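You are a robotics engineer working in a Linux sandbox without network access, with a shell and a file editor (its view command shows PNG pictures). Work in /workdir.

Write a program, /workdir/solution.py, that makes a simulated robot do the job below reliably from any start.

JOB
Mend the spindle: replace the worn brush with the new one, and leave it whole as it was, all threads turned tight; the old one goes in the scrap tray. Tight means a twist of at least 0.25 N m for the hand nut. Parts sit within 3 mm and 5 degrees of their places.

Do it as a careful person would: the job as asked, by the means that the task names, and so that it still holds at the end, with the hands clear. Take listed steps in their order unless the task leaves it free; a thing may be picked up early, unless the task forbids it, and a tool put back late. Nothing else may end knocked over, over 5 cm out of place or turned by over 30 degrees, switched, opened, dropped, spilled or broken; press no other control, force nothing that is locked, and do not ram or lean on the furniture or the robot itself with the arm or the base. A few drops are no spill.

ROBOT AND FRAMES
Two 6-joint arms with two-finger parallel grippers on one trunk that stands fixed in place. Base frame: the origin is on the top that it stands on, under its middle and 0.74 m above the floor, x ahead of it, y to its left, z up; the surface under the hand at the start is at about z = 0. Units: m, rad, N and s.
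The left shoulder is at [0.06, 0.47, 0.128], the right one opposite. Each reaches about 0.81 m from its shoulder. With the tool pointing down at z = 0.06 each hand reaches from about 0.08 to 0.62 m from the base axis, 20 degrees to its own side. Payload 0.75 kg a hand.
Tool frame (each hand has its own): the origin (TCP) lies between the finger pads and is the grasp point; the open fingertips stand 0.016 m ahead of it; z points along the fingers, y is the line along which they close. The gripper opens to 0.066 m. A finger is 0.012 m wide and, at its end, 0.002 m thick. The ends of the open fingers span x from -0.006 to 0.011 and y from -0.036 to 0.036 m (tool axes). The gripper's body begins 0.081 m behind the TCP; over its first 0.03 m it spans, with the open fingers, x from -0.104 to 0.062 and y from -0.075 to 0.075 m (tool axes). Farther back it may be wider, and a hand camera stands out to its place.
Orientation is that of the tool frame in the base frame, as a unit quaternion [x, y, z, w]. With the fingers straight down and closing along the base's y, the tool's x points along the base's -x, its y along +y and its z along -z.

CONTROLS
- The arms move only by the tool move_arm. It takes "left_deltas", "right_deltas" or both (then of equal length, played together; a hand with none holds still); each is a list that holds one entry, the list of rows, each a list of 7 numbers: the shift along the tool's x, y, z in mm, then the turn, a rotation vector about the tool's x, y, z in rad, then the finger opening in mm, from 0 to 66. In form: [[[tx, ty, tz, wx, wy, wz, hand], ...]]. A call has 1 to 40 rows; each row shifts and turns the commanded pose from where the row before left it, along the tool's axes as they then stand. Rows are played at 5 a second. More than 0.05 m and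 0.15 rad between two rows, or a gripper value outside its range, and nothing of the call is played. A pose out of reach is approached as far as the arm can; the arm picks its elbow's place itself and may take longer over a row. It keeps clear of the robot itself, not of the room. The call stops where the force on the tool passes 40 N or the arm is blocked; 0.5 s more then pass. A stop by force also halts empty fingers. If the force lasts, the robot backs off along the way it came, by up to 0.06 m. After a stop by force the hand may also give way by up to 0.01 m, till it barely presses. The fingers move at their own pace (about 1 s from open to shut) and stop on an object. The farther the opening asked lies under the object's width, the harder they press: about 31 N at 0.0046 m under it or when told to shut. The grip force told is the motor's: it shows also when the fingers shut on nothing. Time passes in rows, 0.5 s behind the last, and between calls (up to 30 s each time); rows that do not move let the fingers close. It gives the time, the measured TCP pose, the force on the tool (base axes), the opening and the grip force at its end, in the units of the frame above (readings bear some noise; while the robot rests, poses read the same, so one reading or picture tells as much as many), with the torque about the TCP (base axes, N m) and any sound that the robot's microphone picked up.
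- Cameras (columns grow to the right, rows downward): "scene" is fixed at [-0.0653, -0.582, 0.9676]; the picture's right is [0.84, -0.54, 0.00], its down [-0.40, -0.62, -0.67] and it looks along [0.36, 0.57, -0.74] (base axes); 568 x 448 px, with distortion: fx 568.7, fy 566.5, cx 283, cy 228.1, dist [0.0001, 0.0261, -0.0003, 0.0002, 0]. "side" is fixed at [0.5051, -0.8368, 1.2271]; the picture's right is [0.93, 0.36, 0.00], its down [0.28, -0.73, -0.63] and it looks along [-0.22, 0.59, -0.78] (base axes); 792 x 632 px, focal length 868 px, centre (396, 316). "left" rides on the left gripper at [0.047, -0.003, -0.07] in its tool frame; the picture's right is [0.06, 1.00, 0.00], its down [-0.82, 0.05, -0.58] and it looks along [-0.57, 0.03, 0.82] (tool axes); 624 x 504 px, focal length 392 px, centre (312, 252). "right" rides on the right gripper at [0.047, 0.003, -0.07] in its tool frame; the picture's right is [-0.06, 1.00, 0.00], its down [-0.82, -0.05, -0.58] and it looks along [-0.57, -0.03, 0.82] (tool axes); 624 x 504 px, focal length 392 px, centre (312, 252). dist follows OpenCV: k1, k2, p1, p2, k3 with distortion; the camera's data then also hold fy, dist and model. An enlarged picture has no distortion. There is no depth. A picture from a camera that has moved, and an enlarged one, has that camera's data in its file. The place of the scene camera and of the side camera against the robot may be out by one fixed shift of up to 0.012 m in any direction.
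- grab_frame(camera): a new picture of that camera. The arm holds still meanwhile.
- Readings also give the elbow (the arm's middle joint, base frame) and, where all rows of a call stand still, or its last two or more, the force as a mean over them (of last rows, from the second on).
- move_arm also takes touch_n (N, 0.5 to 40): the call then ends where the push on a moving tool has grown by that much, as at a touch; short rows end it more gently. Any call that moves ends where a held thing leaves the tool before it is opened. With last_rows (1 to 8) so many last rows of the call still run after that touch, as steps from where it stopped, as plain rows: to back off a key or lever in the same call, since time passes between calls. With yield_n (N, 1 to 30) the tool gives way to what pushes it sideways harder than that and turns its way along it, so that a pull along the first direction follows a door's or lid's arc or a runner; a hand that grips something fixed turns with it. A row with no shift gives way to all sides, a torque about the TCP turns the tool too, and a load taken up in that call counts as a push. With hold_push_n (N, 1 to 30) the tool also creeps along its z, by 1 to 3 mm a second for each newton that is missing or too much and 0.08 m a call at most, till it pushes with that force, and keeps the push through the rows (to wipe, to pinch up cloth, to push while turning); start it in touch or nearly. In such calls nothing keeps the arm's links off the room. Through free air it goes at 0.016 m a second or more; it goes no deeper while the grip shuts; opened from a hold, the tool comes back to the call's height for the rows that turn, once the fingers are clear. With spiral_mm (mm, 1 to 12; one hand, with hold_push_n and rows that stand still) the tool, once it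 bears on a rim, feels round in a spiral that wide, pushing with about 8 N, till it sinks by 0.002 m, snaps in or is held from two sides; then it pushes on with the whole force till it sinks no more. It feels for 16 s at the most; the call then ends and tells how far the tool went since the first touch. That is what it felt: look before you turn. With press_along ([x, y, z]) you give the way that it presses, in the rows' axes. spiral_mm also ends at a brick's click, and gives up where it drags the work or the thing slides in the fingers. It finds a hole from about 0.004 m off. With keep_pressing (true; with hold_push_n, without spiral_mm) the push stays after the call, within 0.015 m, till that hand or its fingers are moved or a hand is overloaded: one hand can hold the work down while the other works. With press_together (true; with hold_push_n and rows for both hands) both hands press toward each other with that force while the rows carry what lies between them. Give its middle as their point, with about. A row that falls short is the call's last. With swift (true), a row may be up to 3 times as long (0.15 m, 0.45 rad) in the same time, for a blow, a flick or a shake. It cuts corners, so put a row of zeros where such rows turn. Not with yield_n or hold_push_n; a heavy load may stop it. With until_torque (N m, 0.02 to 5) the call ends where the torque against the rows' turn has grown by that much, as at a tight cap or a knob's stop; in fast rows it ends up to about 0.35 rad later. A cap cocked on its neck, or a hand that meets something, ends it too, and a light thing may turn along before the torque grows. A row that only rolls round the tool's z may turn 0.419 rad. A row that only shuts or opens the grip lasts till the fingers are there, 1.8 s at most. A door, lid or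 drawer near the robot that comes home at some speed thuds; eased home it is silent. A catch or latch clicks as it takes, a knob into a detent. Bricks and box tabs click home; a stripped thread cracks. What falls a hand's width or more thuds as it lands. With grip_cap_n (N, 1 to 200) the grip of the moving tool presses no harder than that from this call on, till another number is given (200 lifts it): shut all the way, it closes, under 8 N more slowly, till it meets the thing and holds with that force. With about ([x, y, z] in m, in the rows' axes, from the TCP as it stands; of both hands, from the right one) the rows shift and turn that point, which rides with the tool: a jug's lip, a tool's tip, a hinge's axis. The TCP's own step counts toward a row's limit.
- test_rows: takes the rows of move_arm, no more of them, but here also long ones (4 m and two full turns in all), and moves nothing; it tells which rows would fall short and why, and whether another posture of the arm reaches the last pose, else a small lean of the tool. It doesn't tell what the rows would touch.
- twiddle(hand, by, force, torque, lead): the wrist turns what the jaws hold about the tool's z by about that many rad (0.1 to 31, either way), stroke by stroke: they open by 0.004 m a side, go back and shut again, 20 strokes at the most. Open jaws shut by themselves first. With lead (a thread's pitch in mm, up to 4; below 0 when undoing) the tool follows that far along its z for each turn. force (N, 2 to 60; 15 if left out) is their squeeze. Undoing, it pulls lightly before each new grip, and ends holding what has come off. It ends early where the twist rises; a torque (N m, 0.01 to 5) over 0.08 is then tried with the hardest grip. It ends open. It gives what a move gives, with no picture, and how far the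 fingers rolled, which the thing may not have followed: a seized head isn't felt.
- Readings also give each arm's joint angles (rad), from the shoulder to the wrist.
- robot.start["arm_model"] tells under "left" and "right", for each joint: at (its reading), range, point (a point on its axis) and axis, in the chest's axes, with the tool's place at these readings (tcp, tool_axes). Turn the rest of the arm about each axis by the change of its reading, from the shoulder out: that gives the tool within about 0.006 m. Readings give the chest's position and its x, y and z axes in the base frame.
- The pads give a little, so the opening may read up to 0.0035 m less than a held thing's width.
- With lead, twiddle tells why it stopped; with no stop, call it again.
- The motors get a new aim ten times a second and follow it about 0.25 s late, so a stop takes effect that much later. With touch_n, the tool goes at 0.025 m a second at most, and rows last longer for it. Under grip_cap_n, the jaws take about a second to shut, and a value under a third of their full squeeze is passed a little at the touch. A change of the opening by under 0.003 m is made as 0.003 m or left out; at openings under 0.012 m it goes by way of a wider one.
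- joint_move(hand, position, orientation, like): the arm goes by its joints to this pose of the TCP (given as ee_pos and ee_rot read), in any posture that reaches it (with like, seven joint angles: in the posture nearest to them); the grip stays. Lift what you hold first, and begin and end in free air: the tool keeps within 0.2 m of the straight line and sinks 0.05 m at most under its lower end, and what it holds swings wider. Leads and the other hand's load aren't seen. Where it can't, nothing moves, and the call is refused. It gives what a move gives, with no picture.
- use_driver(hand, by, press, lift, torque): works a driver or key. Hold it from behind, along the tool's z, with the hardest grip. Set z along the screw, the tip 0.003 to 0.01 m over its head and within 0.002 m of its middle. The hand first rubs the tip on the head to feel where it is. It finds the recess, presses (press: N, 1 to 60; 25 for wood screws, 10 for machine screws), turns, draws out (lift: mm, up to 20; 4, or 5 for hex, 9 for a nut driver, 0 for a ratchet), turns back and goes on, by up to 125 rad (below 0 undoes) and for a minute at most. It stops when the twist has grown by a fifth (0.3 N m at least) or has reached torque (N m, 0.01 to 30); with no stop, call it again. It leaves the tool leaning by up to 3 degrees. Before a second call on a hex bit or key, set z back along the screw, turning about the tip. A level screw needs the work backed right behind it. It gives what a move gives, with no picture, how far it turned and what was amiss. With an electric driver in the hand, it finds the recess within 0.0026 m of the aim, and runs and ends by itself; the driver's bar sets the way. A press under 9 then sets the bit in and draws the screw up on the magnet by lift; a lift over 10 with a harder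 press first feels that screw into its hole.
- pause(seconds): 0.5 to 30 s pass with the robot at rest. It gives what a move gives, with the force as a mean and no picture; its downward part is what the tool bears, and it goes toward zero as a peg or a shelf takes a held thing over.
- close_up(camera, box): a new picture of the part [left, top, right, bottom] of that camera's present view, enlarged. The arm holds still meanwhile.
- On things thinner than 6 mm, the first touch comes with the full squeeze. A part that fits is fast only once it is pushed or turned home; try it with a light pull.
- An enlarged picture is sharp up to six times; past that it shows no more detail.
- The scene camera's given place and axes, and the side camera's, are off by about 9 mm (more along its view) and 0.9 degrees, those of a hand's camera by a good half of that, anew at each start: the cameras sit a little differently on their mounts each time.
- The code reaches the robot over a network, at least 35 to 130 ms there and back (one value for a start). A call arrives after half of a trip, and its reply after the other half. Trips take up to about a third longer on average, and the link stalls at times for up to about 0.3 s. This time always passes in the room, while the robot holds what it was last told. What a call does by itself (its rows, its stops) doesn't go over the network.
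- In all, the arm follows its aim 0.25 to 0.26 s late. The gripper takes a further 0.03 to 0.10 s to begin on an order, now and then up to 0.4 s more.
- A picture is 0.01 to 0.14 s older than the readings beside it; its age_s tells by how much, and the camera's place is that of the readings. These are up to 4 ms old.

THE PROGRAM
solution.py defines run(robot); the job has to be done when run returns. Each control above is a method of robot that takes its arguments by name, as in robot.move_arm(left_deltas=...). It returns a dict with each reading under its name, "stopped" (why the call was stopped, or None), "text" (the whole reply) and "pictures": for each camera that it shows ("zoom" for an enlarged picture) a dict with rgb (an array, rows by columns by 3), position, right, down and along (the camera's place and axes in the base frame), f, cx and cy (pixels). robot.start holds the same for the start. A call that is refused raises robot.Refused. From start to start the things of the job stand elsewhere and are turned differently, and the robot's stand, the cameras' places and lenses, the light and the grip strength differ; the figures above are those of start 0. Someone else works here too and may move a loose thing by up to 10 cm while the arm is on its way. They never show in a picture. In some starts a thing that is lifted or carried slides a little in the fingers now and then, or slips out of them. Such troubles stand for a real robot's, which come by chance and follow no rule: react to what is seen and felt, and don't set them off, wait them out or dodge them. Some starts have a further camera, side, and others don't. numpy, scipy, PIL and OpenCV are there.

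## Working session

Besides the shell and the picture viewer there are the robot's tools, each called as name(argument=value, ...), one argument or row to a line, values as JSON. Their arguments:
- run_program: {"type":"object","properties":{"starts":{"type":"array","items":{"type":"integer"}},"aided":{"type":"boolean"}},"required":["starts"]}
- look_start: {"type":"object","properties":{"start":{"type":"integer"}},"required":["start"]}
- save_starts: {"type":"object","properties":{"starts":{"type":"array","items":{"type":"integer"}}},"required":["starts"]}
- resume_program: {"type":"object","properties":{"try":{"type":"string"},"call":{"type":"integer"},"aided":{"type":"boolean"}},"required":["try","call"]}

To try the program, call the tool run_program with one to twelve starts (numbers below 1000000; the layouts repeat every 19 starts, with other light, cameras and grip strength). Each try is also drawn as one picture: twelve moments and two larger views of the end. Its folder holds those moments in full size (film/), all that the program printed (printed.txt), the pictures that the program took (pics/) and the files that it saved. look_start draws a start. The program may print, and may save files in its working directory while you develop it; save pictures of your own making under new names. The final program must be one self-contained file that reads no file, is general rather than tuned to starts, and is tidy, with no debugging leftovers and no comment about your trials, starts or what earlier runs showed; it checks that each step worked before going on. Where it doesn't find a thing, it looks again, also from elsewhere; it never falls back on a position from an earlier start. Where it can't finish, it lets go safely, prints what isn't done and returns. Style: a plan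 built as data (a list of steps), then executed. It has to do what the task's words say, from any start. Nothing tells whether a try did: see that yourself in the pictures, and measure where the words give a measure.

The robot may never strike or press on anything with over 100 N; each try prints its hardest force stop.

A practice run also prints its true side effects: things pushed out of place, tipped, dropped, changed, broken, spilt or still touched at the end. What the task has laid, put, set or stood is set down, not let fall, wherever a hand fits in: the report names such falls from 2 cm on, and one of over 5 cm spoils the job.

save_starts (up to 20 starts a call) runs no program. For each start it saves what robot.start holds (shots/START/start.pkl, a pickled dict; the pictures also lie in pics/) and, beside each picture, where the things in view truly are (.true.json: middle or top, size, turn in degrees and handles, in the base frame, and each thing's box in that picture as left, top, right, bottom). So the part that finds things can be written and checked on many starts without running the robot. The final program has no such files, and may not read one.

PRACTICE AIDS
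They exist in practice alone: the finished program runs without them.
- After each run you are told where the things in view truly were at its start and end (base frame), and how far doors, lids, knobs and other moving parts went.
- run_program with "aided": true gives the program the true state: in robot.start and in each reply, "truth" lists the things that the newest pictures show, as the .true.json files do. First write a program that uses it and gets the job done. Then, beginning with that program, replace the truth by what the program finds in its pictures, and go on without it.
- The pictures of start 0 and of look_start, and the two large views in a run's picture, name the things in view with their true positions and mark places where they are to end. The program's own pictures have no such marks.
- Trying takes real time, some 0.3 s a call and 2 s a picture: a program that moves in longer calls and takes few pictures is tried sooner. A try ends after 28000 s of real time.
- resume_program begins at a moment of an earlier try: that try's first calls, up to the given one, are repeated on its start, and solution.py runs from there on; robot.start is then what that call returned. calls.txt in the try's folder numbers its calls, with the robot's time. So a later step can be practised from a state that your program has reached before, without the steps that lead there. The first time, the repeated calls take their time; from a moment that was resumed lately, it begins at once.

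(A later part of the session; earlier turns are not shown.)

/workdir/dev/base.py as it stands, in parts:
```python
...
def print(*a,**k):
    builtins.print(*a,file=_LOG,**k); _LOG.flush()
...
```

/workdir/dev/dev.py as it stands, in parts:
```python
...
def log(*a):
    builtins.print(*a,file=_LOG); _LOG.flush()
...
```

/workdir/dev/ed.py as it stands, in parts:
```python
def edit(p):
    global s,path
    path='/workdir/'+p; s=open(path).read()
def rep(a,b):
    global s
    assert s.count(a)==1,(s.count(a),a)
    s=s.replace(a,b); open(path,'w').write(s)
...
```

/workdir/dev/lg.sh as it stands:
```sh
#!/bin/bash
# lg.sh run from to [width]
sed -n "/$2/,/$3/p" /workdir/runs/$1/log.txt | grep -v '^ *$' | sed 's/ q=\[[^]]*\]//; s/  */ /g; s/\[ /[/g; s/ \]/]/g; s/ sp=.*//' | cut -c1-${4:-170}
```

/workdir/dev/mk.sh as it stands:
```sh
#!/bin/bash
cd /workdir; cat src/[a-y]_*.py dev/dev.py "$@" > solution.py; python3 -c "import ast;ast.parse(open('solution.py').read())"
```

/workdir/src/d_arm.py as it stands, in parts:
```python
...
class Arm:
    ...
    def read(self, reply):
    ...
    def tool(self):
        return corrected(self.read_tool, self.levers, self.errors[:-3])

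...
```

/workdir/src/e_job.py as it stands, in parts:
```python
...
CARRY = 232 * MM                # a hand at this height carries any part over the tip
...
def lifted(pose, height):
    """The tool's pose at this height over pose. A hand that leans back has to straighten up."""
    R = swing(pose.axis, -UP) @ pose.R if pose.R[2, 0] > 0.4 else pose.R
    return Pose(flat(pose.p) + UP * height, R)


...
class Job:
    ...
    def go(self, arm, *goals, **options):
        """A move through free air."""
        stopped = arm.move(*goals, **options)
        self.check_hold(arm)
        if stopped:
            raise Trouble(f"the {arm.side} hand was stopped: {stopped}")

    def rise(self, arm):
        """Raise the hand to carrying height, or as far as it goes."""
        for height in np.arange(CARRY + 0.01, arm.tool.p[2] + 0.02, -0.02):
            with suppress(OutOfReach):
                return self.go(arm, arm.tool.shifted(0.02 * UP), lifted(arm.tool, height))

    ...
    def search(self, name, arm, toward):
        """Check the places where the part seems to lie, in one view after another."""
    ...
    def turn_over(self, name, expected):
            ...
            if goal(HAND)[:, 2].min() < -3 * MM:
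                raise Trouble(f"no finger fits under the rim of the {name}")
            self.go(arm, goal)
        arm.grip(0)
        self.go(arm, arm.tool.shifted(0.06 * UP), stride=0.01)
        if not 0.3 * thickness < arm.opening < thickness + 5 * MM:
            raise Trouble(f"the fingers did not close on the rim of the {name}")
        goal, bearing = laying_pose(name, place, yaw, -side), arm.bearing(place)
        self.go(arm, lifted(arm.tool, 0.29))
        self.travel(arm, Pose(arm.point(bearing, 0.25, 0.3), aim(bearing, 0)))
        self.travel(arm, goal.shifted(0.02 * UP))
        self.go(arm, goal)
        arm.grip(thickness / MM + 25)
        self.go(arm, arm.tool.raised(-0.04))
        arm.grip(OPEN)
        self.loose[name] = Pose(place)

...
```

```bash
cd /workdir && head -12 runs/029_start4/log.txt | cut -c1-200; grep joint_move runs/029_start4/calls.txt runs/030_start11/calls.txt | cut -c1-200; dev/lg.sh 030_start11 resumed "take off the hand" 200 | head -90
```

```text
resumed 0.0 /workdir/runs/027_start4 4 4
== 4 take off the hand nut (call 76)
  R travel                 t=202 p=[ 166.5 -301.6  330.3] F=[-0.  0. -2.] Tz=0.04 o=66.0 q=[-0.04  1.91  0.02]  miss [-0.2 -1.   0.3] 0.6
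  L travel@S               t=209 p=[-11.4  19.1 233.2] F=[-2.  2. -2.] Tz=-0.01 o=66.0 q=[0.05 1.58 0.  ]  miss [-0.   2.1  1.2] 0.3
  L grasp_nut@S            t=212 p=[  0.3  -1.4 230.9] F=[-2.  4. -2.] Tz=-0.02 o=66.0 q=[ 0.05  1.57 -1.28]  miss [ 0.7 -1.6 -1.1] 0.5
  #0 see_spindle share=0.93 n=340 p=[232.9 204.2  -0.2] d=[-0.5 -1.5 -0.2] lean=[0.06 0.07] sp=[0.1 0.1 0.1 0.1 0.1]
  L grasp_nut@S            t=217 p=[ -0.1  -0.3 232.4] F=[-2.  2. -1.] Tz=0.03 o=66.0 q=[ 0.05  1.58 -2.58]  miss [-0.1 -0.6  0.4] 0.3
  #1 see_spindle share=0.94 n=337 p=[233.5 205.8  -0.2] d=[ 0.5  0.7 -0.2] lean=[0.03 0.04] sp=[0.1 0.1 0.1 0.1 0.1]
  #2 fit_nut share=0.94 n=151 p=[233.5 206.1 162.3] d=[-0.2  0.1 -0.4] lean=[ 0.19 -0.14] sp=[0.1 0.1 0.3 0.5 0.5]
  #3 fit_nut share=0.94 n=151 p=[233.5 206.1 162.3] d=[-0.2  0.1 -0.4] lean=[ 0.19 -0.13] sp=[0.1 0.1 0.3 0.5 0.5]
  #4 fit_nut share=0.94 n=151 p=[233.5 206.1 162.3] d=[-0.2  0.1 -0.4] lean=[ 0.2  -0.14] sp=[0.1 0.1 0.3 0.5 0.5]
  L grasp@S                t=220 p=[ -0.4  -0.6 209. ] F=[ 1. -1.  2.] Tz=-0.03 o=66.0 q=[ 0.05  1.5  -2.51]  miss [-0.4 -0.7  1.1] 0.1
runs/029_start4/calls.txt:77 201.1 s joint_move
runs/030_start11/calls.txt:65 168.2 s joint_move
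runs/030_start11/calls.txt:89 296.1 s joint_move
runs/030_start11/calls.txt:118 381.7 s joint_move
resumed 0.0 /workdir/runs/027_start11 r62 2
 R regain grip t=163 p=[282.2 19.3 138.1] F=[0. 4. -2.] Tz=0.03 o=65.9 
 R rise t=166 p=[282.7 17.7 196.9] F=[-3. -4. -1.] Tz=-0.05 o=65.9 miss [0.5 -1.6 -5.1] 1.5
== 2 recover new brush (call 64)
 R travel t=170 p=[158.4 -299. 331.] F=[0. 1. 0.] Tz=-0.01 o=65.9 miss [-0.6 -2.9 1.] 0.8
 R travel t=184 p=[230.3 -364.1 327.7] F=[-2. -1. -3.] Tz=0.00 o=65.9 miss [0.2 0.7 -2.3] 0.1
 R travel t=198 p=[63.3 -270.4 329.4] F=[-0. -1. -2.] Tz=0.04 o=65.9 miss [-0.2 -0.5 -0.6] 0.5
 R travel t=210 p=[158. -295.3 329.4] F=[-2. -2. -3.] Tz=0.03 o=65.9 miss [-1. 0.8 -0.6] 0.3
 R travel t=224 p=[259.2 -458.8 329.1] F=[3. 0. 2.] Tz=0.02 o=65.9 miss [-0.5 0.4 -0.9] 0.2
 R travel t=240 p=[158.9 -297.3 331.1] F=[1. 1. 3.] Tz=-0.01 o=65.9 miss [-0.1 -1.3 1.1] 0.4
 R travel t=250 p=[284.4 -77.6 298.] F=[-3. -5. -4.] Tz=-0.07 o=65.9 miss [1.9 1.1 -2.] 0.1
 #0 identify like=0.52 up=-0.00 share=0.87 n=196 p=[333.5 38.6 61.1] d=[-8.5 12.6 61.1] lean=[27.75 -50.13]
 R travel t=265 p=[270.2 -11.2 160.2] F=[-0. 1. 1.] Tz=0.07 o=65.9 miss [-1.5 -0.7 -1.1] 0.6
 #1 see_loose share=0.64 n=54 p=[338.1 44.1 42.1] d=[4.6 5.4 -19.1] lean=[28.7 -49.49]
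 #2 identify like=0.65 up=-0.06 share=0.64 n=54 p=[338.1 44.1 42.1] d=[-7.1 26.7 30.9] lean=[28.7 -49.49]
 R turn_over t=283 p=[288. -2.2 91.1] F=[0. 1. 2.] Tz=-0.15 o=65.9 miss [-0.6 0.1 1.1] 0.3
 R turn_over t=284 p=[296.7 2. 76.4] F=[-1. -6. 1.] Tz=-0.14 o=65.9 miss [0.9 -0.2 -0.3] 0.4
 R turn_over t=286 p=[307.4 9.2 68.8] F=[-1. -5. 2.] Tz=-0.15 o=65.9 miss [0.7 0.1 -0.1] 0.7
 R turn_over grip t=287 p=[306.6 11. 69.3] F=[-1. -3. 1.] Tz=-0.14 o=17.3 
 R turn_over t=289 p=[306.5 9.8 125.5] F=[0. 0. -4.] Tz=0.12 o=17.3 miss [-0.1 -1.2 -3.8] 0.5
!! Trying to recover new brush: the right hand can't reach [0.31 0.01 0.25]. (call 86)
 R regain grip t=291 p=[306.7 9.7 127.7] F=[0. 1. -3.] Tz=0.05 o=65.6 
 R rise t=294 p=[307.8 8.8 201.8] F=[-2. -6. -1.] Tz=-0.05 o=65.6 miss [1.1 -0.9 -0.2] 0.3
 R travel t=298 p=[161. -300. 331.] F=[1. 2. 2.] Tz=0.01 o=65.6 miss [-0.1 -2.7 1.] 1.0
 R travel t=314 p=[249.4 -187.4 294.6] F=[-2. -3. -3.] Tz=-0.02 o=65.6 miss [-0.5 -1. -5.4] 0.6
 #3 identify like=0.66 up=-1.00 share=0.83 n=133 p=[304.9 -105.9 39.3] d=[-0.7 -2.6 39.3] lean=[0.13 0.5]
 R travel t=325 p=[282.8 -178. 102.9] F=[-0. 1. 2.] Tz=-0.03 o=65.6 miss [0.1 1.9 0.4] 0.4
 #4 see_loose share=0.95 n=151 p=[303.6 -109.5 30.8] d=[-1.3 -3.6 -8.6] lean=[-0.32 -0.53]
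 #5 identify like=0.59 up=-1.00 share=0.95 n=151 p=[303.6 -109.5 30.8] d=[-1.4 -3.9 22.1] lean=[-0.33 -0.55]
 R turn_over t=331 p=[285.4 -169.6 52.7] F=[-2. -2. 1.] Tz=0.08 o=65.6 miss [-0.4 -0.7 -0.6] 0.2
 R turn_over t=332 p=[289.8 -157.7 46.7] F=[-2. -2. 2.] Tz=0.05 o=65.6 miss [1.1 1.6 1.5] 0.3
 R turn_over t=333 p=[292.7 -145.2 44.9] F=[-2. -3. 1.] Tz=0.07 o=65.6 miss [-0.3 -0.3 -0.1] 0.2
 R turn_over grip t=334 p=[293.3 -144.8 43.6] F=[-2. -2. 2.] Tz=0.04 o=18.7 
 R turn_over t=336 p=[292.4 -146.2 105.4] F=[2. -0. -4.] Tz=0.02 o=17.4 miss [-0.9 -1.4 1.8] 0.3
 R turn_over t=338 p=[290.1 -147.4 290.] F=[-0. 1. -4.] Tz=-0.10 o=17.4 miss [-2.2 -1.3 -0.] 0.2
 R travel t=344 p=[144. -232.5 298.5] F=[-1. -3. -4.] Tz=0.02 o=17.4 miss [2.6 1. -1.5] 0.3
 R travel t=352 p=[201.1 -180.8 80.9] F=[1. 1. 1.] Tz=0.12 o=17.4 miss [0. -0.4 0.1] 0.3
 R turn_over t=353 p=[202.6 -180.2 62.] F=[1. -0. 4.] Tz=0.15 o=17.4 miss [1.5 0.2 1.3] 0.5
 R turn_over grip t=354 p=[203.1 -180. 60.7] F=[1. 0. 2.] Tz=0.07 o=37.4 
 R turn_over t=356 p=[233. -194.4 79.3] F=[-2. 0. -2.] Tz=-0.11 o=37.4 miss [-1.7 -0.8 -1.7] 0.4
 R turn_over grip t=357 p=[234. -193.7 79.9] F=[-2. -1. -1.] Tz=-0.10 o=65.9 
 GRIP new brush up=1 at [165. -165. 0.] axis [0. 0. 1.] -> right yaw-b -0.30 tilt 52 None cost 2.4
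 R travel t=368 p=[106.6 -244.9 99.5] F=[-1. -1. 3.] Tz=-0.09 o=65.9 miss [-0. -0.2 -0.5] 0.2
 #6 see_loose share=0.98 n=249 p=[160. -170.5 1.6] d=[-5. -5.5 1.6] lean=[-0.15 0.27]
 R grasp t=371 p=[157.5 -172.3 61.7] F=[-2. -2. 1.] Tz=-0.13 o=65.9 miss [-0.2 1.4 2.6] 0.6
 R grasp t=372 p=[157.7 -173.3 43.1] F=[0. 1. 2.] Tz=0.01 o=65.9 miss [0. 0.4 -0.9] 0.2
 R grasp t=373 p=[157.5 -174. 36.3] F=[-1. 1. 2.] Tz=0.02 o=65.9 miss [-0.1 -0.3 0.2] 0.2
 R grasp settle t=374 p=[158.8 -174.1 34.1] F=[2. 0. 2.] Tz=0.02 o=65.9 miss [1.2 -0.4 0.] 0.3
 R close_on grip t=376 p=[158.7 -174.1 33.9] F=[0. 1. 2.] Tz=0.01 o=36.5 
 R take_from_table* t=377 p=[159.5 -171.5 41.3] F=[-1. 0. -4.] Tz=-0.09 o=36.5 miss [-1.3 -0.3 0.6] 0.3
 R rise* t=379 p=[158.6 -171.7 209.8] F=[2. 0. -4.] Tz=0.08 o=36.5 miss [-1. -0.4 0.9] 0.4
 R travel* t=386 p=[163.1 -167. 36.2] F=[0. -0. 1.] Tz=0.09 o=0.0 stopped in row 18 (right hand): the held thing left the tool; the commanded pose is now the measured one
 heard: thud | stopped in row 18 (right hand): the held thing left the tool; the commanded pose is now the measured one miss [-1.9 -1.4 -3.7] 1.0
!! Trying to recover new brush: the new brush slipped out of the fingers. (call 119)
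 R regain grip t=388 p=[163.9 -170.2 69.2] F=[0. -0. -0.] Tz=-0.05 o=65.9 
 R rise t=390 p=[164. -171. 246.4] F=[-0. 1. -2.] Tz=-0.13 o=65.9 miss [0.1 -0.8 4.4] 1.2
== 3 after new brush (call 121)
AFTER new brush ([162, -157, 16], 0)
== 4 take off the hand nut (call 122)
```

```bash
cd /workdir && cat > tmp/p.py <<'EOF'
exec(open('/workdir/dev/ed.py').read())
edit('src/e_job.py')
rep('''    def rise(self, arm):
        """Raise the hand to carrying height, or as far as it goes."""
        for height in np.arange(CARRY + 0.01, arm.tool.p[2] + 0.02, -0.02):''','''    def rise(self, arm, top=CARRY + 0.01):
        """Raise the hand to the height top, or as far as it goes."""
        for height in np.arange(top, arm.tool.p[2] + 0.02, -0.02):''')
rep("        self.go(arm, lifted(arm.tool, 0.29))\n","        self.rise(arm, 0.29)\n")
EOF
python3 tmp/p.py; dev/mk.sh dev/e7.py
```

```text
(no output)
```

run_program(
  starts=[50,51,52,53,54,55,56,57,58,59,60,61],
)

```text
start 50: the program ran to its end; ended at 714 s after 364 calls; force stops 0; side effects: none; picture: runs/031_start50/film.png
truly, at the start (base frame, m): new brush middle [0.351, -0.013, 0.016], turned -12.0 degrees; felt disc middle [0.28, 0.1, 0.1], turned -90.0 degrees; cotton mop middle [0.28, 0.1, 0.131], turned -90.0 degrees; clamp flange middle [0.28, 0.1, 0.155], turned -90.0 degrees; hand nut middle [0.28, 0.1, 0.174], turned -90.0 degrees; worn brush middle [0.28, 0.1, 0.056], turned -90.0 degrees; scrap tray top [0.2, -0.205, 0.004], turned -77.0 degrees; scrap tray middle [0.2, -0.205, 0.013], turned -77.0 degrees; leaflet middle [0.578, 0.035, 0.133], turned -90.0 degrees
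truly, at the end (base frame, m): new brush middle [0.28, 0.101, 0.056], turned -2.0 degrees; felt disc middle [0.28, 0.1, 0.101], turned -86.0 degrees; cotton mop middle [0.28, 0.1, 0.131], turned -88.0 degrees; clamp flange middle [0.28, 0.1, 0.155], turned -83.0 degrees; hand nut middle [0.28, 0.1, 0.174], turned -65.0 degrees; worn brush middle [0.201, -0.198, 0.02], turned -81.0 degrees; scrap tray top [0.2, -0.205, 0.004], turned -77.0 degrees; scrap tray middle [0.2, -0.205, 0.013], turned -77.0 degrees
Trying to put on the spacer: the fingers did not close on the spacer. @210
The spindle is mended. @364

start 51: the program ran to its end; ended at 770 s after 373 calls; force stops 0; side effects: none; picture: runs/031_start51/film.png
truly, at the start (base frame, m): new brush middle [0.085, -0.163, 0.016], turned 70.0 degrees; felt disc middle [0.28, 0.15, 0.1], turned -90.0 degrees; cotton mop middle [0.28, 0.15, 0.131], turned -90.0 degrees; clamp flange middle [0.28, 0.15, 0.155], turned -90.0 degrees; hand nut middle [0.28, 0.15, 0.174], turned -90.0 degrees; worn brush middle [0.28, 0.15, 0.056], turned -90.0 degrees; scrap tray top [0.44, -0.225, 0.004], turned -90.0 degrees; leaflet middle [0.582, 0.103, 0.133], turned -95.0 degrees; scrap tray middle [0.44, -0.225, 0.013], turned -90.0 degrees
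truly, at the end (base frame, m): new brush middle [0.28, 0.151, 0.056], turned 19.0 degrees; felt disc middle [0.28, 0.15, 0.101], turned -82.0 degrees; cotton mop middle [0.28, 0.15, 0.131], turned -83.0 degrees; clamp flange middle [0.28, 0.15, 0.155], turned -79.0 degrees; hand nut middle [0.28, 0.15, 0.174], turned -60.0 degrees; worn brush middle [0.446, -0.222, 0.02], turned -126.0 degrees; scrap tray top [0.44, -0.225, 0.004], turned -90.0 degrees
The spindle is mended. @373

start 52: the program ran to its end; ended at 720 s after 362 calls; force stops 0; side effects: none; picture: runs/031_start52/film.png
truly, at the start (base frame, m): new brush middle [0.199, -0.062, 0.016], turned -144.0 degrees; felt disc middle [0.28, 0.15, 0.1], turned -90.0 degrees; cotton mop middle [0.28, 0.15, 0.131], turned -90.0 degrees; clamp flange middle [0.28, 0.15, 0.155], turned -90.0 degrees; hand nut middle [0.28, 0.15, 0.174], turned -90.0 degrees; worn brush middle [0.28, 0.15, 0.056], turned -90.0 degrees; scrap tray top [0.44, -0.225, 0.004], turned -90.0 degrees; leaflet middle [0.521, 0.125, 0.133], turned -90.0 degrees; scrap tray middle [0.44, -0.225, 0.013], turned -90.0 degrees
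truly, at the end (base frame, m): new brush middle [0.28, 0.151, 0.056], turned -151.0 degrees; felt disc middle [0.28, 0.15, 0.101], turned -88.0 degrees; cotton mop middle [0.28, 0.15, 0.131], turned -88.0 degrees; clamp flange middle [0.28, 0.15, 0.155], turned -86.0 degrees; hand nut middle [0.28, 0.15, 0.174], turned -61.0 degrees; worn brush middle [0.446, -0.22, 0.02], turned -109.0 degrees; scrap tray top [0.44, -0.225, 0.004], turned -90.0 degrees
The spindle is mended. @362

start 53: the program ran to its end; ended at 824 s after 436 calls; force stops 0; side effects: none; picture: runs/031_start53/film.png
truly, at the start (base frame, m): new brush middle [0.315, 0.024, 0.016], turned -98.0 degrees; felt disc middle [0.23, 0.1, 0.1], turned -90.0 degrees; cotton mop middle [0.23, 0.1, 0.131], turned -90.0 degrees; clamp flange middle [0.23, 0.1, 0.155], turned -90.0 degrees; hand nut middle [0.23, 0.1, 0.174], turned -90.0 degrees; worn brush middle [0.23, 0.1, 0.056], turned -90.0 degrees; scrap tray top [0.39, -0.275, 0.004], turned -90.0 degrees; leaflet middle [0.492, 0.23, 0.133], turned -88.0 degrees; scrap tray middle [0.39, -0.275, 0.013], turned -90.0 degrees
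truly, at the end (base frame, m): new brush middle [0.23, 0.101, 0.056], turned -80.0 degrees; felt disc middle [0.23, 0.1, 0.101], turned -87.0 degrees; cotton mop middle [0.23, 0.1, 0.131], turned -86.0 degrees; clamp flange middle [0.23, 0.1, 0.155], turned -87.0 degrees; hand nut middle [0.23, 0.1, 0.174], turned -69.0 degrees; worn brush middle [0.396, -0.271, 0.02], turned -156.0 degrees; scrap tray top [0.39, -0.275, 0.004], turned -90.0 degrees; scrap tray middle [0.39, -0.275, 0.013], turned -90.0 degrees; leaflet middle [0.492, 0.23, 0.133], turned -88.0 degrees
Trying to put on the clamp flange: the clamp flange slipped out of the fingers. @287
Trying to put on the clamp flange: the clamp flange slipped out of the fingers. @302
The spindle is mended. @436

start 54: the program ran to its end; ended at 833 s after 450 calls; force stops 0; side effects: none; picture: runs/031_start54/film.png
truly, at the start (base frame, m): new brush middle [0.186, -0.096, 0.016], turned -150.0 degrees; felt disc middle [0.28, 0.15, 0.1], turned -90.0 degrees; cotton mop middle [0.28, 0.15, 0.131], turned -90.0 degrees; clamp flange middle [0.28, 0.15, 0.155], turned -90.0 degrees; hand nut middle [0.28, 0.15, 0.174], turned -90.0 degrees; worn brush middle [0.28, 0.15, 0.056], turned -90.0 degrees; scrap tray top [0.44, -0.225, 0.004], turned -90.0 degrees; leaflet middle [0.507, 0.119, 0.133], turned -80.0 degrees; scrap tray middle [0.44, -0.225, 0.013], turned -90.0 degrees
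truly, at the end (base frame, m): new brush middle [0.28, 0.15, 0.056], turned -161.0 degrees; felt disc middle [0.28, 0.15, 0.101], turned -87.0 degrees; cotton mop middle [0.28, 0.15, 0.131], turned -88.0 degrees; clamp flange middle [0.28, 0.15, 0.155], turned -87.0 degrees; hand nut middle [0.28, 0.15, 0.174], turned -61.0 degrees; worn brush middle [0.446, -0.221, 0.02], turned -126.0 degrees; scrap tray top [0.44, -0.225, 0.004], turned -90.0 degrees
Trying to start the hand nut on its thread: the hand nut does not go onto the shaft. @374
The spindle is mended. @450

start 55: the program ran to its end; ended at 762 s after 379 calls; force stops 0; side effects: none; picture: runs/031_start55/film.png
truly, at the start (base frame, m): new brush middle [0.211, 0.005, 0.016], turned 142.0 degrees; felt disc middle [0.28, 0.15, 0.1], turned -90.0 degrees; cotton mop middle [0.28, 0.15, 0.131], turned -90.0 degrees; clamp flange middle [0.28, 0.15, 0.155], turned -90.0 degrees; hand nut middle [0.28, 0.15, 0.174], turned -90.0 degrees; worn brush middle [0.28, 0.15, 0.056], turned -90.0 degrees; scrap tray top [0.24, -0.192, 0.004], turned -95.0 degrees; leaflet middle [0.528, 0.108, 0.133], turned -107.0 degrees; scrap tray middle [0.24, -0.192, 0.013], turned -95.0 degrees
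truly, at the end (base frame, m): new brush middle [0.28, 0.15, 0.056], turned 149.0 degrees; felt disc middle [0.28, 0.15, 0.101], turned -89.0 degrees; cotton mop middle [0.28, 0.15, 0.131], turned -88.0 degrees; clamp flange middle [0.28, 0.15, 0.155], turned -77.0 degrees; hand nut middle [0.28, 0.15, 0.174], turned -64.0 degrees; worn brush middle [0.243, -0.189, 0.02], turned -93.0 degrees; scrap tray top [0.24, -0.192, 0.004], turned -95.0 degrees; scrap tray middle [0.24, -0.192, 0.013], turned -95.0 degrees
The spindle is mended. @379

start 56: the program ran to its end; ended at 772 s after 366 calls; force stops 0; side effects: none; picture: runs/031_start56/film.png
truly, at the start (base frame, m): new brush middle [0.21, -0.09, 0.016], turned 79.0 degrees; felt disc middle [0.28, 0.15, 0.1], turned -90.0 degrees; cotton mop middle [0.28, 0.15, 0.131], turned -90.0 degrees; clamp flange middle [0.28, 0.15, 0.155], turned -90.0 degrees; hand nut middle [0.28, 0.15, 0.174], turned -90.0 degrees; worn brush middle [0.28, 0.15, 0.056], turned -90.0 degrees; scrap tray top [0.44, -0.225, 0.004], turned -90.0 degrees; leaflet middle [0.505, 0.18, 0.133], turned -76.0 degrees; scrap tray middle [0.44, -0.225, 0.013], turned -90.0 degrees
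truly, at the end (base frame, m): new brush middle [0.28, 0.15, 0.056], turned 79.0 degrees; felt disc middle [0.28, 0.15, 0.101], turned -68.0 degrees; cotton mop middle [0.28, 0.15, 0.131], turned -89.0 degrees; clamp flange middle [0.28, 0.15, 0.155], turned -87.0 degrees; hand nut middle [0.28, 0.15, 0.174], turned -60.0 degrees; worn brush middle [0.444, -0.225, 0.02], turned -127.0 degrees; scrap tray top [0.44, -0.225, 0.004], turned -90.0 degrees; leaflet middle [0.505, 0.18, 0.133], turned -76.0 degrees
The spindle is mended. @366

start 57: the program ran to its end; ended at 727 s after 364 calls; force stops 0; side effects: none; picture: runs/031_start57/film.png
truly, at the start (base frame, m): new brush middle [0.178, -0.146, 0.016], turned 81.0 degrees; felt disc middle [0.28, 0.2, 0.1], turned -90.0 degrees; cotton mop middle [0.28, 0.2, 0.131], turned -90.0 degrees; clamp flange middle [0.28, 0.2, 0.155], turned -90.0 degrees; hand nut middle [0.28, 0.2, 0.174], turned -90.0 degrees; worn brush middle [0.28, 0.2, 0.056], turned -90.0 degrees; scrap tray top [0.44, -0.175, 0.004], turned -90.0 degrees; leaflet middle [0.546, 0.352, 0.133], turned -78.0 degrees
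truly, at the end (base frame, m): new brush middle [0.28, 0.201, 0.056], turned 48.0 degrees; felt disc middle [0.281, 0.2, 0.101], turned -89.0 degrees; cotton mop middle [0.28, 0.2, 0.131], turned -89.0 degrees; clamp flange middle [0.28, 0.2, 0.155], turned -88.0 degrees; hand nut middle [0.28, 0.2, 0.174], turned -56.0 degrees; worn brush middle [0.448, -0.162, 0.02], turned -103.0 degrees; scrap tray top [0.44, -0.175, 0.004], turned -90.0 degrees; leaflet middle [0.546, 0.352, 0.133], turned -78.0 degrees
The spindle is mended. @364

start 58: the program ran to its end; ended at 855 s after 392 calls; force stops 0; side effects: none; picture: runs/031_start58/film.png
truly, at the start (base frame, m): new brush middle [0.124, -0.074, 0.016], turned 75.0 degrees; felt disc middle [0.23, 0.15, 0.1], turned -90.0 degrees; cotton mop middle [0.23, 0.15, 0.131], turned -90.0 degrees; clamp flange middle [0.23, 0.15, 0.155], turned -90.0 degrees; hand nut middle [0.23, 0.15, 0.174], turned -90.0 degrees; worn brush middle [0.23, 0.15, 0.056], turned -90.0 degrees; scrap tray top [0.39, -0.225, 0.004], turned -90.0 degrees; leaflet middle [0.491, 0.306, 0.133], turned -71.0 degrees; scrap tray middle [0.39, -0.225, 0.013], turned -90.0 degrees
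truly, at the end (base frame, m): new brush middle [0.23, 0.151, 0.056], turned 69.0 degrees; felt disc middle [0.23, 0.149, 0.101], turned -85.0 degrees; cotton mop middle [0.23, 0.15, 0.131], turned -88.0 degrees; clamp flange middle [0.23, 0.149, 0.155], turned -85.0 degrees; hand nut middle [0.23, 0.15, 0.174], turned -68.0 degrees; worn brush middle [0.392, -0.222, 0.02], turned -132.0 degrees; scrap tray top [0.39, -0.225, 0.004], turned -90.0 degrees; leaflet middle [0.491, 0.306, 0.133], turned -71.0 degrees; scrap tray middle [0.39, -0.225, 0.013], turned -90.0 degrees
Trying to take off the spacer: the spacer slipped out of the fingers. @153
Trying to put on the felt disc: the felt disc slipped out of the fingers. @248
The spindle is mended. @392

start 59: the program ran to its end; ended at 763 s after 377 calls; force stops 0; side effects: none; picture: runs/031_start59/film.png
truly, at the start (base frame, m): new brush middle [0.325, 0.06, 0.016], turned -37.0 degrees; felt disc middle [0.23, 0.2, 0.1], turned -90.0 degrees; cotton mop middle [0.23, 0.2, 0.131], turned -90.0 degrees; clamp flange middle [0.23, 0.2, 0.155], turned -90.0 degrees; hand nut middle [0.23, 0.2, 0.174], turned -90.0 degrees; worn brush middle [0.23, 0.2, 0.056], turned -90.0 degrees; scrap tray top [0.39, -0.175, 0.004], turned -90.0 degrees; leaflet middle [0.6, 0.108, 0.133], turned -88.0 degrees; scrap tray middle [0.39, -0.175, 0.013], turned -90.0 degrees
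truly, at the end (base frame, m): new brush middle [0.23, 0.2, 0.056], turned -32.0 degrees; felt disc middle [0.23, 0.2, 0.101], turned -89.0 degrees; cotton mop middle [0.23, 0.2, 0.131], turned -90.0 degrees; clamp flange middle [0.23, 0.2, 0.155], turned -80.0 degrees; hand nut middle [0.23, 0.2, 0.174], turned -65.0 degrees; worn brush middle [0.395, -0.172, 0.02], turned -113.0 degrees; scrap tray top [0.39, -0.175, 0.004], turned -90.0 degrees; scrap tray middle [0.39, -0.175, 0.013], turned -90.0 degrees
Trying to put on the clamp flange: the fingers did not close on the clamp flange. @291
The spindle is mended. @377

start 60: the program ran to its end; ended at 693 s after 353 calls; force stops 0; side effects: none; picture: runs/031_start60/film.png
truly, at the start (base frame, m): new brush middle [0.285, -0.194, 0.016], turned 135.0 degrees; felt disc middle [0.28, 0.15, 0.1], turned -90.0 degrees; cotton mop middle [0.28, 0.15, 0.131], turned -90.0 degrees; clamp flange middle [0.28, 0.15, 0.155], turned -90.0 degrees; hand nut middle [0.28, 0.15, 0.174], turned -90.0 degrees; worn brush middle [0.28, 0.15, 0.056], turned -90.0 degrees; scrap tray top [0.316, -0.014, 0.004], turned -75.0 degrees; leaflet middle [0.592, 0.16, 0.133], turned -96.0 degrees; scrap tray middle [0.316, -0.014, 0.013], turned -75.0 degrees
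truly, at the end (base frame, m): new brush middle [0.28, 0.151, 0.056], turned 145.0 degrees; felt disc middle [0.28, 0.15, 0.101], turned -82.0 degrees; cotton mop middle [0.28, 0.15, 0.131], turned -90.0 degrees; clamp flange middle [0.28, 0.15, 0.155], turned -79.0 degrees; hand nut middle [0.28, 0.15, 0.174], turned -62.0 degrees; worn brush middle [0.319, -0.007, 0.02], turned -90.0 degrees; scrap tray top [0.316, -0.014, 0.004], turned -75.0 degrees
The spindle is mended. @353

start 61: the program ran to its end; ended at 758 s after 375 calls; force stops 0; side effects: none; picture: runs/031_start61/film.png
truly, at the start (base frame, m): new brush middle [0.307, -0.217, 0.016], turned 39.0 degrees; felt disc middle [0.23, 0.2, 0.1], turned -90.0 degrees; cotton mop middle [0.23, 0.2, 0.131], turned -90.0 degrees; clamp flange middle [0.23, 0.2, 0.155], turned -90.0 degrees; hand nut middle [0.23, 0.2, 0.174], turned -90.0 degrees; worn brush middle [0.23, 0.2, 0.056], turned -90.0 degrees; scrap tray top [0.255, -0.008, 0.004], turned 147.0 degrees; leaflet middle [0.541, 0.092, 0.133], turned -102.0 degrees; scrap tray middle [0.255, -0.008, 0.013], turned 147.0 degrees
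truly, at the end (base frame, m): new brush middle [0.23, 0.201, 0.056], turned 72.0 degrees; felt disc middle [0.23, 0.2, 0.101], turned -95.0 degrees; cotton mop middle [0.23, 0.199, 0.131], turned -87.0 degrees; clamp flange middle [0.23, 0.2, 0.155], turned -80.0 degrees; hand nut middle [0.23, 0.2, 0.174], turned -63.0 degrees; worn brush middle [0.257, -0.003, 0.02], turned -97.0 degrees; scrap tray top [0.255, -0.008, 0.004], turned 147.0 degrees; scrap tray middle [0.255, -0.008, 0.013], turned 147.0 degrees
Trying to put on the felt disc: the fingers did not close on the felt disc. @234
The spindle is mended. @375
```

```bash
cd /workdir && cp -r src tmp/src_031; dev/lg.sh 031_start54 "start the hand nut" "turn the hand nut" 200 | head -150
```

```text
== 12 start the hand nut on its thread (call 313)
 GRIP hand nut up=1 at [296. 415. 0.] axis [0. -0. 1.] -> left yaw-b -0.02 tilt 0 None cost 0.1
 L travel t=628 p=[273.7 419.6 100.5] F=[0. 0. 2.] Tz=0.04 o=66.1 miss [-3.2 -0.7 0.5] 0.4
 #51 see_loose share=1.00 n=158 p=[294.9 415.8 0.5] d=[-1.5 0.4 0.5] lean=[0.32 -0.08]
 #52 fit_nut share=1.00 n=158 p=[294.9 415.8 0.5] d=[0. -0. 0.] lean=[0.3 -0.07]
 #53 fit_nut share=1.00 n=158 p=[294.9 415.8 0.5] d=[0. -0. -0.] lean=[0.32 -0.08]
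 #54 fit_nut share=1.00 n=158 p=[294.9 415.8 0.5] d=[0. -0. -0.] lean=[0.32 -0.07]
 L grasp t=630 p=[295.9 419.3 43.6] F=[1. -0. 2.] Tz=-0.02 o=66.1 miss [0.9 3.4 -1.9] 0.3
 L grasp t=630 p=[295.1 418.1 31.4] F=[0. 0. 2.] Tz=-0.01 o=66.1 miss [0.2 2.2 0.8] 0.4
 L grasp t=632 p=[294.3 414. 22.7] F=[0. -0. 2.] Tz=0.02 o=66.1 miss [-0.6 -1.8 0.2] 0.2
 L grasp settle t=632 p=[294.2 414.1 20.5] F=[-0. 0. 3.] Tz=0.05 o=66.1 miss [-0.7 -1.8 -0.] 0.2
 L grasp settle t=633 p=[294.5 415.7 19.9] F=[-1. 0. 1.] Tz=0.00 o=66.1 miss [-0.4 -0.1 -0.6] 0.4
 L close_on grip t=635 p=[295.3 416.9 19.6] F=[-1. 0. 2.] Tz=0.00 o=37.8 
 L take_from_table* t=636 p=[293.8 417. 38.4] F=[0. -1. -3.] Tz=-0.04 o=37.8 miss [-1.3 -0. -2.] 0.5
 L travel*@S t=641 p=[-0.1 -0.5 207.1] F=[-0. 0. -0.] Tz=0.01 o=37.8 miss [-0.1 -0.9 2.1] 0.2
 L start_on_thread*@S t=647 p=[2.3 -0.7 203.] F=[1. -1. -1.] Tz=-0.03 o=37.8 miss [2.4 -0.9 -2.] 0.1
 #55 see_held share=0.95 n=106 p=[276.9 146.9 201.4] d=[-0.4 1.5 -1.6] lean=[-0.08 -0.21]
 L enters*@S t=648 p=[0.1 0.6 193.4] F=[3. -4. 2.] Tz=0.02 o=37.8 miss [0.1 0.6 0.4] 0.4
 L enters*@S t=649 p=[-0.1 0. 190.6] F=[1. -3. 1.] Tz=0.05 o=37.8 miss [-0.2 0.1 1.7] 0.4
 L enters*@S t=650 p=[-0.2 0.2 186.9] F=[-0. -0. 2.] Tz=0.01 o=37.8 miss [-0.3 0.3 1.9] 0.3
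 L enters*@S t=651 p=[-1.2 -0.6 181.2] F=[0. 0. 1.] Tz=0.03 o=37.8 miss [-1.2 -0.6 -0.8] 0.5
 L enters*@S t=652 p=[-1. -0.7 179.1] F=[-1. -0. 15.] Tz=0.02 o=37.8 miss [-1.1 -0.4 7.1] 0.8
 L draw_off*@S t=653 p=[1.6 0.9 188.8] F=[-3. 3. -2.] Tz=-0.03 o=37.8 miss [1.8 0.6 -7.3] 0.8
 #56 see_held share=0.95 n=105 p=[276.8 146.8 188.7] d=[0.1 -0.3 -0.] lean=[0.35 -0.89]
 L enters*@S t=654 p=[2.2 -0.6 183.2] F=[3. -5. 1.] Tz=-0.01 o=37.8 miss [1.9 0.6 -3.6] 0.5
 L enters*@S t=655 p=[-0.8 -1.9 180.6] F=[2. -5. 1.] Tz=0.05 o=37.8 miss [-1.2 -0.5 -0.6] 0.2
 L enters*@S t=656 p=[-1. -2.2 180.7] F=[2. -2. 0.] Tz=0.02 o=37.8 miss [-1.3 -0.7 2.1] 0.4
 L enters*@S t=657 p=[0.5 -2.3 179.8] F=[0. -1. 2.] Tz=0.04 o=37.8 miss [0.2 -0.8 1.2] 0.3
 L enters*@S t=658 p=[0.8 -2.1 178.8] F=[0. 1. 15.] Tz=0.05 o=37.8 miss [0.3 -0.4 6.8] 0.7
 L draw_off*@S t=660 p=[0.3 0.8 190.4] F=[-2. 4. -3.] Tz=-0.01 o=37.8 miss [0.4 0.6 -5.6] 0.6
 #57 see_held share=0.94 n=104 p=[275.4 147. 190.1] d=[0.1 0.1 -0.3] lean=[0.41 -0.7]
 L enters*@S t=661 p=[0.5 1.3 185.2] F=[4. -6. 0.] Tz=0.01 o=37.8 miss [0.9 -0.3 -2.9] 0.6
 L enters*@S t=662 p=[-0.2 1.9 183.4] F=[3. -4. 1.] Tz=0.05 o=37.8 miss [0.1 0.4 0.2] 0.2
 L enters*@S t=663 p=[-1.1 1.3 180.4] F=[3. -4. 1.] Tz=-0.01 o=37.8 miss [-0.8 -0.1 -1.] 0.2
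 L enters*@S t=664 p=[-0.6 1.8 179.3] F=[1. -2. 2.] Tz=0.01 o=37.8 miss [-0.2 0.4 0.9] 0.3
 L enters*@S t=665 p=[-0.1 1.5 178.9] F=[-1. 0. 13.] Tz=0.00 o=37.8 miss [0.1 0.3 6.9] 0.8
 L draw_off*@S t=666 p=[0.9 0.3 192.] F=[-3. 4. -2.] Tz=0.00 o=37.8 miss [1. 0.1 -4.] 0.6
 #58 see_held share=0.94 n=105 p=[276.1 146.4 191.7] d=[0.2 -0. -0.3] lean=[0.32 -0.45]
 L enters*@S t=667 p=[-0.1 -4.5 188.2] F=[1. -2. 1.] Tz=0.02 o=37.8 miss [-0.9 -1.5 -1.5] 0.3
 L enters*@S t=668 p=[0.1 -3.4 186.4] F=[0. -2. 2.] Tz=-0.02 o=37.8 miss [-0.7 -0.5 0.2] 0.2
 L enters*@S t=669 p=[0.9 -1.9 183.] F=[1. -1. 1.] Tz=0.00 o=37.8 miss [0.2 0.9 -1.5] 0.2
 L enters*@S t=670 p=[0.7 -2.1 179.7] F=[2. -2. 1.] Tz=-0.03 o=37.8 miss [0. 0.7 -1.2] 0.3
 L enters*@S t=671 p=[1.2 -2.6 179.] F=[-0. -0. 15.] Tz=-0.01 o=37.8 miss [0.3 0.6 7.] 1.0
 L draw_off*@S t=672 p=[-1. 1.5 188.1] F=[-2. 3. -2.] Tz=0.02 o=37.8 miss [-0.8 1.2 -8.] 1.0
 #59 see_held share=0.95 n=105 p=[273.9 147.5 187.7] d=[-0. -0.1 -0.3] lean=[0.56 -0.96]
 L enters*@S t=673 p=[-0.4 2.5 185.4] F=[3. -5. 2.] Tz=-0.02 o=37.8 miss [0.3 -0.5 -0.3] 0.3
 L enters*@S t=674 p=[-0.6 2.7 184.] F=[3. -6. 1.] Tz=0.02 o=37.8 miss [0.1 -0.2 0.6] 0.2
 L enters*@S t=675 p=[0.1 2.6 181.6] F=[3. -6. 2.] Tz=-0.01 o=37.8 miss [0.8 -0.2 -0.4] 0.4
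 L enters*@S t=676 p=[-0.5 3.6 180.6] F=[1. 1. 0.] Tz=-0.04 o=37.8 miss [0.2 0.8 1.] 0.5
 L enters*@S t=677 p=[-0. 2.8 179.1] F=[-1. 0. 13.] Tz=-0.03 o=37.8 miss [0.6 0.2 7.1] 0.8
 L draw_off*@S t=678 p=[-0.2 0.7 190.1] F=[-3. 3. -3.] Tz=-0.02 o=37.8 miss [-0. 0.5 -5.9] 0.7
 #60 see_held share=0.97 n=107 p=[274.7 146.7 190.1] d=[-0.1 -0.1 -0.] lean=[0.54 -0.54]
 L enters*@S t=680 p=[-2.2 -0.3 186.5] F=[4. -5. 2.] Tz=0.04 o=37.8 miss [-0.2 0.1 -1.6] 0.5
 L enters*@S t=680 p=[-2.4 -0.6 185.1] F=[3. -6. 1.] Tz=-0.02 o=37.8 miss [-0.5 -0.1 0.6] 0.4
 L enters*@S t=682 p=[-1.6 -1.1 183.5] F=[2. -2. 1.] Tz=0.04 o=37.8 miss [0.2 -0.6 0.4] 0.3
 L enters*@S t=682 p=[-2.9 -2.2 181.6] F=[1. -3. 2.] Tz=0.00 o=37.8 miss [-1. -1.6 0.2] 0.5
 L enters*@S t=683 p=[-2.5 -2.1 179.2] F=[-1. 0. 13.] Tz=0.02 o=37.8 miss [-0.8 -1.2 7.2] 1.2
 L draw_off*@S t=685 p=[0.1 1.5 189.9] F=[-3. 4. -2.] Tz=0.00 o=37.8 miss [0.2 1.2 -6.2] 0.7
 #61 see_held share=0.94 n=103 p=[275.3 147.7 189.7] d=[0.2 0. -0.1] lean=[0.25 -0.93]
 L enters*@S t=686 p=[2.5 0.5 187.2] F=[3. -5. 2.] Tz=-0.01 o=37.8 miss [0.6 -0.1 -0.6] 0.4
 L enters*@S t=687 p=[2.5 0.5 185.4] F=[2. -4. 1.] Tz=0.01 o=37.8 miss [0.6 -0.1 0.2] 0.4
 L enters*@S t=688 p=[2.2 1.1 182.1] F=[4. -5. 1.] Tz=-0.01 o=37.8 miss [0.3 0.7 -1.4] 0.3
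 L enters*@S t=689 p=[2.4 0.6 182.] F=[1. 0. 2.] Tz=-0.02 o=37.8 miss [0.4 0.2 2.] 0.4
 L enters*@S t=690 p=[2.7 -0. 179.] F=[-1. 1. 14.] Tz=0.01 o=37.8 miss [0.5 -0.2 7.] 1.0
 L draw_off*@S t=691 p=[1.5 1. 188.1] F=[-3. 4. -2.] Tz=-0.02 o=37.8 miss [1.6 0.7 -7.9] 0.8
 #62 see_held share=0.97 n=108 p=[276.4 146.9 187.7] d=[-0.1 -0.2 -0.5] lean=[0.64 -0.74]
!! Trying to start the hand nut on its thread: the hand nut does not go onto the shaft. (call 374)
 L draw_off*@S t=692 p=[-0.4 0.9 194.7] F=[0. -0. -3.] Tz=-0.05 o=37.8 miss [-0.3 0.7 -1.3] 0.6
 L rise*@S t=693 p=[-1.5 -0.5 222.6] F=[-2. 3. -3.] Tz=-0.03 o=37.8 miss [-1.2 -1.3 1.1] 0.5
 L travel* t=703 p=[291.8 415.9 44.3] F=[1. 0. 3.] Tz=0.04 o=37.8 miss [-3.2 0.9 4.3] 0.3
 L lower_onto* t=704 p=[294.6 415.2 13.4] F=[0. -0. 2.] Tz=-0.04 o=37.8 miss [-0.3 0.1 -1.6] 0.2
 L bear_down* t=706 p=[295.1 414.9 7.7] F=[0. -0. 2.] Tz=0.00 o=37.8 
 L bear_down* t=707 p=[294.8 414.9 1.8] F=[1. -0. 2.] Tz=-0.04 o=37.8 
 L bear_down* t=709 p=[295.2 414.7 -1.2] F=[-1. 0. 8.] Tz=0.00 o=37.8 
 L bear_down* t=710 p=[295.1 414.7 -1.2] F=[2. -0. 6.] Tz=-0.02 o=37.8 
 L let_go grip t=712 p=[293.7 414.8 19.3] F=[1. -0. 2.] Tz=-0.01 o=65.8 
 L let_go t=713 p=[292.5 415.7 46.2] F=[-1. 0. -3.] Tz=0.00 o=65.8 miss [-1.2 0.9 1.9] 0.2
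 GRIP hand nut up=1 at [295. 415. 0.] axis [0. -0. 1.] -> left yaw-b 0.00 tilt 0 None cost 0.0
 L travel t=716 p=[277.3 418.9 99.4] F=[-0. 0. 1.] Tz=0.02 o=65.8 miss [1.7 -0.3 -0.6] 0.2
 #63 see_loose share=1.00 n=158 p=[294.4 414.9 0.4] d=[-0.7 0.2 0.4] lean=[0.35 -0.06]
 #64 fit_nut share=1.00 n=158 p=[294.4 414.9 0.4] d=[0. -0. -0.] lean=[0.35 -0.06]
 #65 fit_nut share=1.00 n=158 p=[294.4 414.9 0.4] d=[-0. 0. 0.] lean=[0.35 -0.07]
 #66 fit_nut share=1.00 n=158 p=[294.4 414.9 0.4] d=[0. 0. 0.] lean=[0.35 -0.08]
 L grasp t=718 p=[294.3 416. 45.1] F=[0. -0. 2.] Tz=-0.06 o=65.8 miss [-0.2 1.1 -0.3] 0.2
 L grasp t=719 p=[294.3 414.5 30.7] F=[1. -0. 2.] Tz=0.02 o=65.8 miss [-0.2 -0.4 0.2] 0.2
 L grasp t=720 p=[293.8 414.2 22.] F=[1. -0. 1.] Tz=-0.01 o=65.8 miss [-0.7 -0.7 -0.5] 0.1
 L grasp settle t=721 p=[294.1 414. 20.] F=[-2. 0. 2.] Tz=0.01 o=65.8 miss [-0.4 -0.9 -0.5] 0.3
 L close_on grip t=723 p=[295.1 414.2 19.9] F=[-0. 0. 2.] Tz=0.02 o=37.8 
 L take_from_table* t=724 p=[294.6 414.3 39.5] F=[0. 0. -3.] Tz=-0.03 o=37.8 miss [0.2 -0.1 -0.9] 0.2
 L travel*@S t=729 p=[-2.5 1. 207.3] F=[1. -0. 1.] Tz=-0.02 o=37.8 miss [-2.5 0.7 2.3] 0.2
 L start_on_thread*@S t=734 p=[1.6 1.1 204.6] F=[0. -0. 2.] Tz=0.04 o=37.8 miss [1.6 0.8 -0.4] 0.3
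 #67 see_held share=0.95 n=106 p=[276.5 147.9 203.] d=[-0.1 0.6 -1.6] lean=[-0.21 0.12]
 L enters*@S t=736 p=[0.4 0.9 193.4] F=[-0. -1. 3.] Tz=-0.01 o=37.8 miss [0.5 0.9 0.4] 0.1
 L enters*@S t=736 p=[0.6 -0.6 188.5] F=[1. -0. 1.] Tz=-0.01 o=37.8 miss [0.6 -0.6 -0.5] 0.2
 L enters*@S t=737 p=[0.1 -0.3 183.6] F=[2. -3. 2.] Tz=0.00 o=37.8 miss [0.1 -0.3 -1.4] 0.2
 L enters*@S t=738 p=[-0.2 -0.4 181.] F=[3. -4. 2.] Tz=-0.01 o=37.8 miss [-0.1 -0.4 -0.6] 0.2
 L enters*@S t=739 p=[0.7 -0.1 172.9] F=[4. -5. 3.] Tz=0.04 o=37.8 miss [0.7 -0. 0.9] 0.3
 L bear_down*@S t=741 p=[0.8 -0. 172.8] F=[4. -4. 6.] Tz=-0.02 o=37.8 
 L turn_nut*@S t=744 p=[0.1 -0.2 170.9] F=[3. -3. 8.] Tz=0.04 o=37.8 
 L comes_away*@S t=745 p=[0. -0.2 171.] F=[2. -2. -14.] Tz=-0.05 o=37.8 
 L comes_away*@S t=746 p=[0.1 -0.2 170.9] F=[4. -4. 7.] Tz=0.05 o=37.8 
== 13 turn the hand nut tight (call 405)
```

```bash
cd /workdir && cat > tmp/q.py <<'EOF'
import glob,re,numpy as np,collections
rows=[]
for d in sorted(glob.glob('runs/018_*')+glob.glob('runs/022_*')+glob.glob('runs/023_*')+glob.glob('runs/031_*')):
    step=None; seq=[]
    L=open(d+'/log.txt').read().split('\n')
    P=lambda l:np.array([float(v) for v in re.search(r'p=\[([^\]]*)\]',l).group(1).split()])
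    fails=[]
    for i,l in enumerate(L):
        if l.startswith('=='): step=l.split('(')[0][5:].strip(); fails=[]
        if ' enters' in l and ' enters' not in L[i+1]:
            if 'draw_off' in L[i+1]: fails.append(P(l))
            elif 'bear_down' in L[i+1]:
                pre=[P(x) for x in L[i-4:i+1] if ' enters' in x and P(x)[2]>179.5]
                rows.append((d[5:],step,pre[-1] if pre else P(l),P(l),fails)); fails=[]
by=collections.defaultdict(list)
for r in rows: by[r[1]].append(r)
np.set_printoptions(precision=1,suppress=True)
for k,v in by.items():
    E=np.array([r[3][:2] for r in v]); S=np.array([np.linalg.norm(r[3][:2]-r[2][:2]) for r in v])
    print(k,len(v),'tries',collections.Counter(len(r[4]) for r in v),'hole mean',E.mean(0),'sd',E.std(0),'slide',np.percentile(S,[50,90,100]))
    for r in v:
        if r[4]: print('   ',r[0],'in',r[3][:2],'failed at',[round(float(np.linalg.norm(f[:2]-r[3][:2])),1) for f in r[4]])
EOF
python3 tmp/q.py
```

```text
put on the new brush 34 tries Counter({0: 20, 1: 11, 3: 2, 6: 1}) hole mean [ 0.1 -0.8] sd [0.6 0.7] slide [1.  2.  2.7]
    022_start39 in [-0.5 -1.5] failed at [3.4]
    022_start40 in [ 0.1 -1.2] failed at [3.1]
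    022_start41 in [ 0.  -1.8] failed at [4.8]
    022_start42 in [ 0.6 -1.8] failed at [3.2]
    022_start45 in [ 0.  -1.3] failed at [3.3]
    022_start46 in [-0.8 -2.3] failed at [4.7, 3.6, 5.8]
    022_start47 in [ 0.9 -1.9] failed at [4.4]
    023_start0 in [-0.4 -0.3] failed at [2.7]
    023_start10 in [1.8 0.6] failed at [2.9, 3.1, 4.5, 2.3, 5.4, 3.7]
    023_start8 in [ 0. -2.] failed at [3.1, 2.3, 5.6]
    031_start53 in [ 0.2 -1.3] failed at [3.2]
    031_start54 in [-0.4 -1.5] failed at [3.4]
    031_start55 in [-0.8 -1.4] failed at [3.6]
    031_start56 in [ 0.7 -0.9] failed at [3.2]
put on the spacer 33 tries Counter({0: 28, 2: 3, 1: 2}) hole mean [ 1.2 -0.8] sd [0.4 0.4] slide [1.5 2.7 3.3]
    022_start44 in [ 0.8 -1.1] failed at [1.8, 0.9]
    023_start7 in [ 1.8 -1.8] failed at [1.6, 1.6]
    023_start8 in [ 1.9 -1.5] failed at [2.4]
    031_start51 in [ 1.4 -1.3] failed at [1.6, 0.4]
    031_start57 in [ 1.6 -0.4] failed at [3.8]
put on the felt disc 33 tries Counter({0: 32, 2: 1}) hole mean [0.  0.1] sd [0.5 0.4] slide [0.9 1.6 1.8]
    023_start7 in [ 0.8 -0.8] failed at [2.1, 2.1]
put on the cotton mop 32 tries Counter({0: 31, 2: 1}) hole mean [0. 0.] sd [0.5 0.6] slide [0.7 1.2 1.3]
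    022_start40 in [ 0.7 -2.1] failed at [1.9, 3.7]
put on the clamp flange 32 tries Counter({0: 31, 2: 1}) hole mean [ 0.1 -0.3] sd [0.3 0.5] slide [0.7 1.7 2. ]
    022_start40 in [ 0.4 -1.1] failed at [1.5, 2.4]
start the hand nut on its thread 32 tries Counter({0: 28, 1: 2, 6: 1, 7: 1}) hole mean [0.4 0.3] sd [0.3 0.4] slide [0.8 1.9 2. ]
    023_start0 in [0.8 0.1] failed at [1.9]
    023_start8 in [ 0.7 -0.5] failed at [1.8]
    031_start53 in [ 0.7 -0. ] failed at [1.5, 1.7, 2.2, 3.4, 2.8, 2.6]
    031_start54 in [ 0.7 -0.1] failed at [1.8, 2.0, 1.8, 2.5, 3.0, 3.8, 2.0]
```

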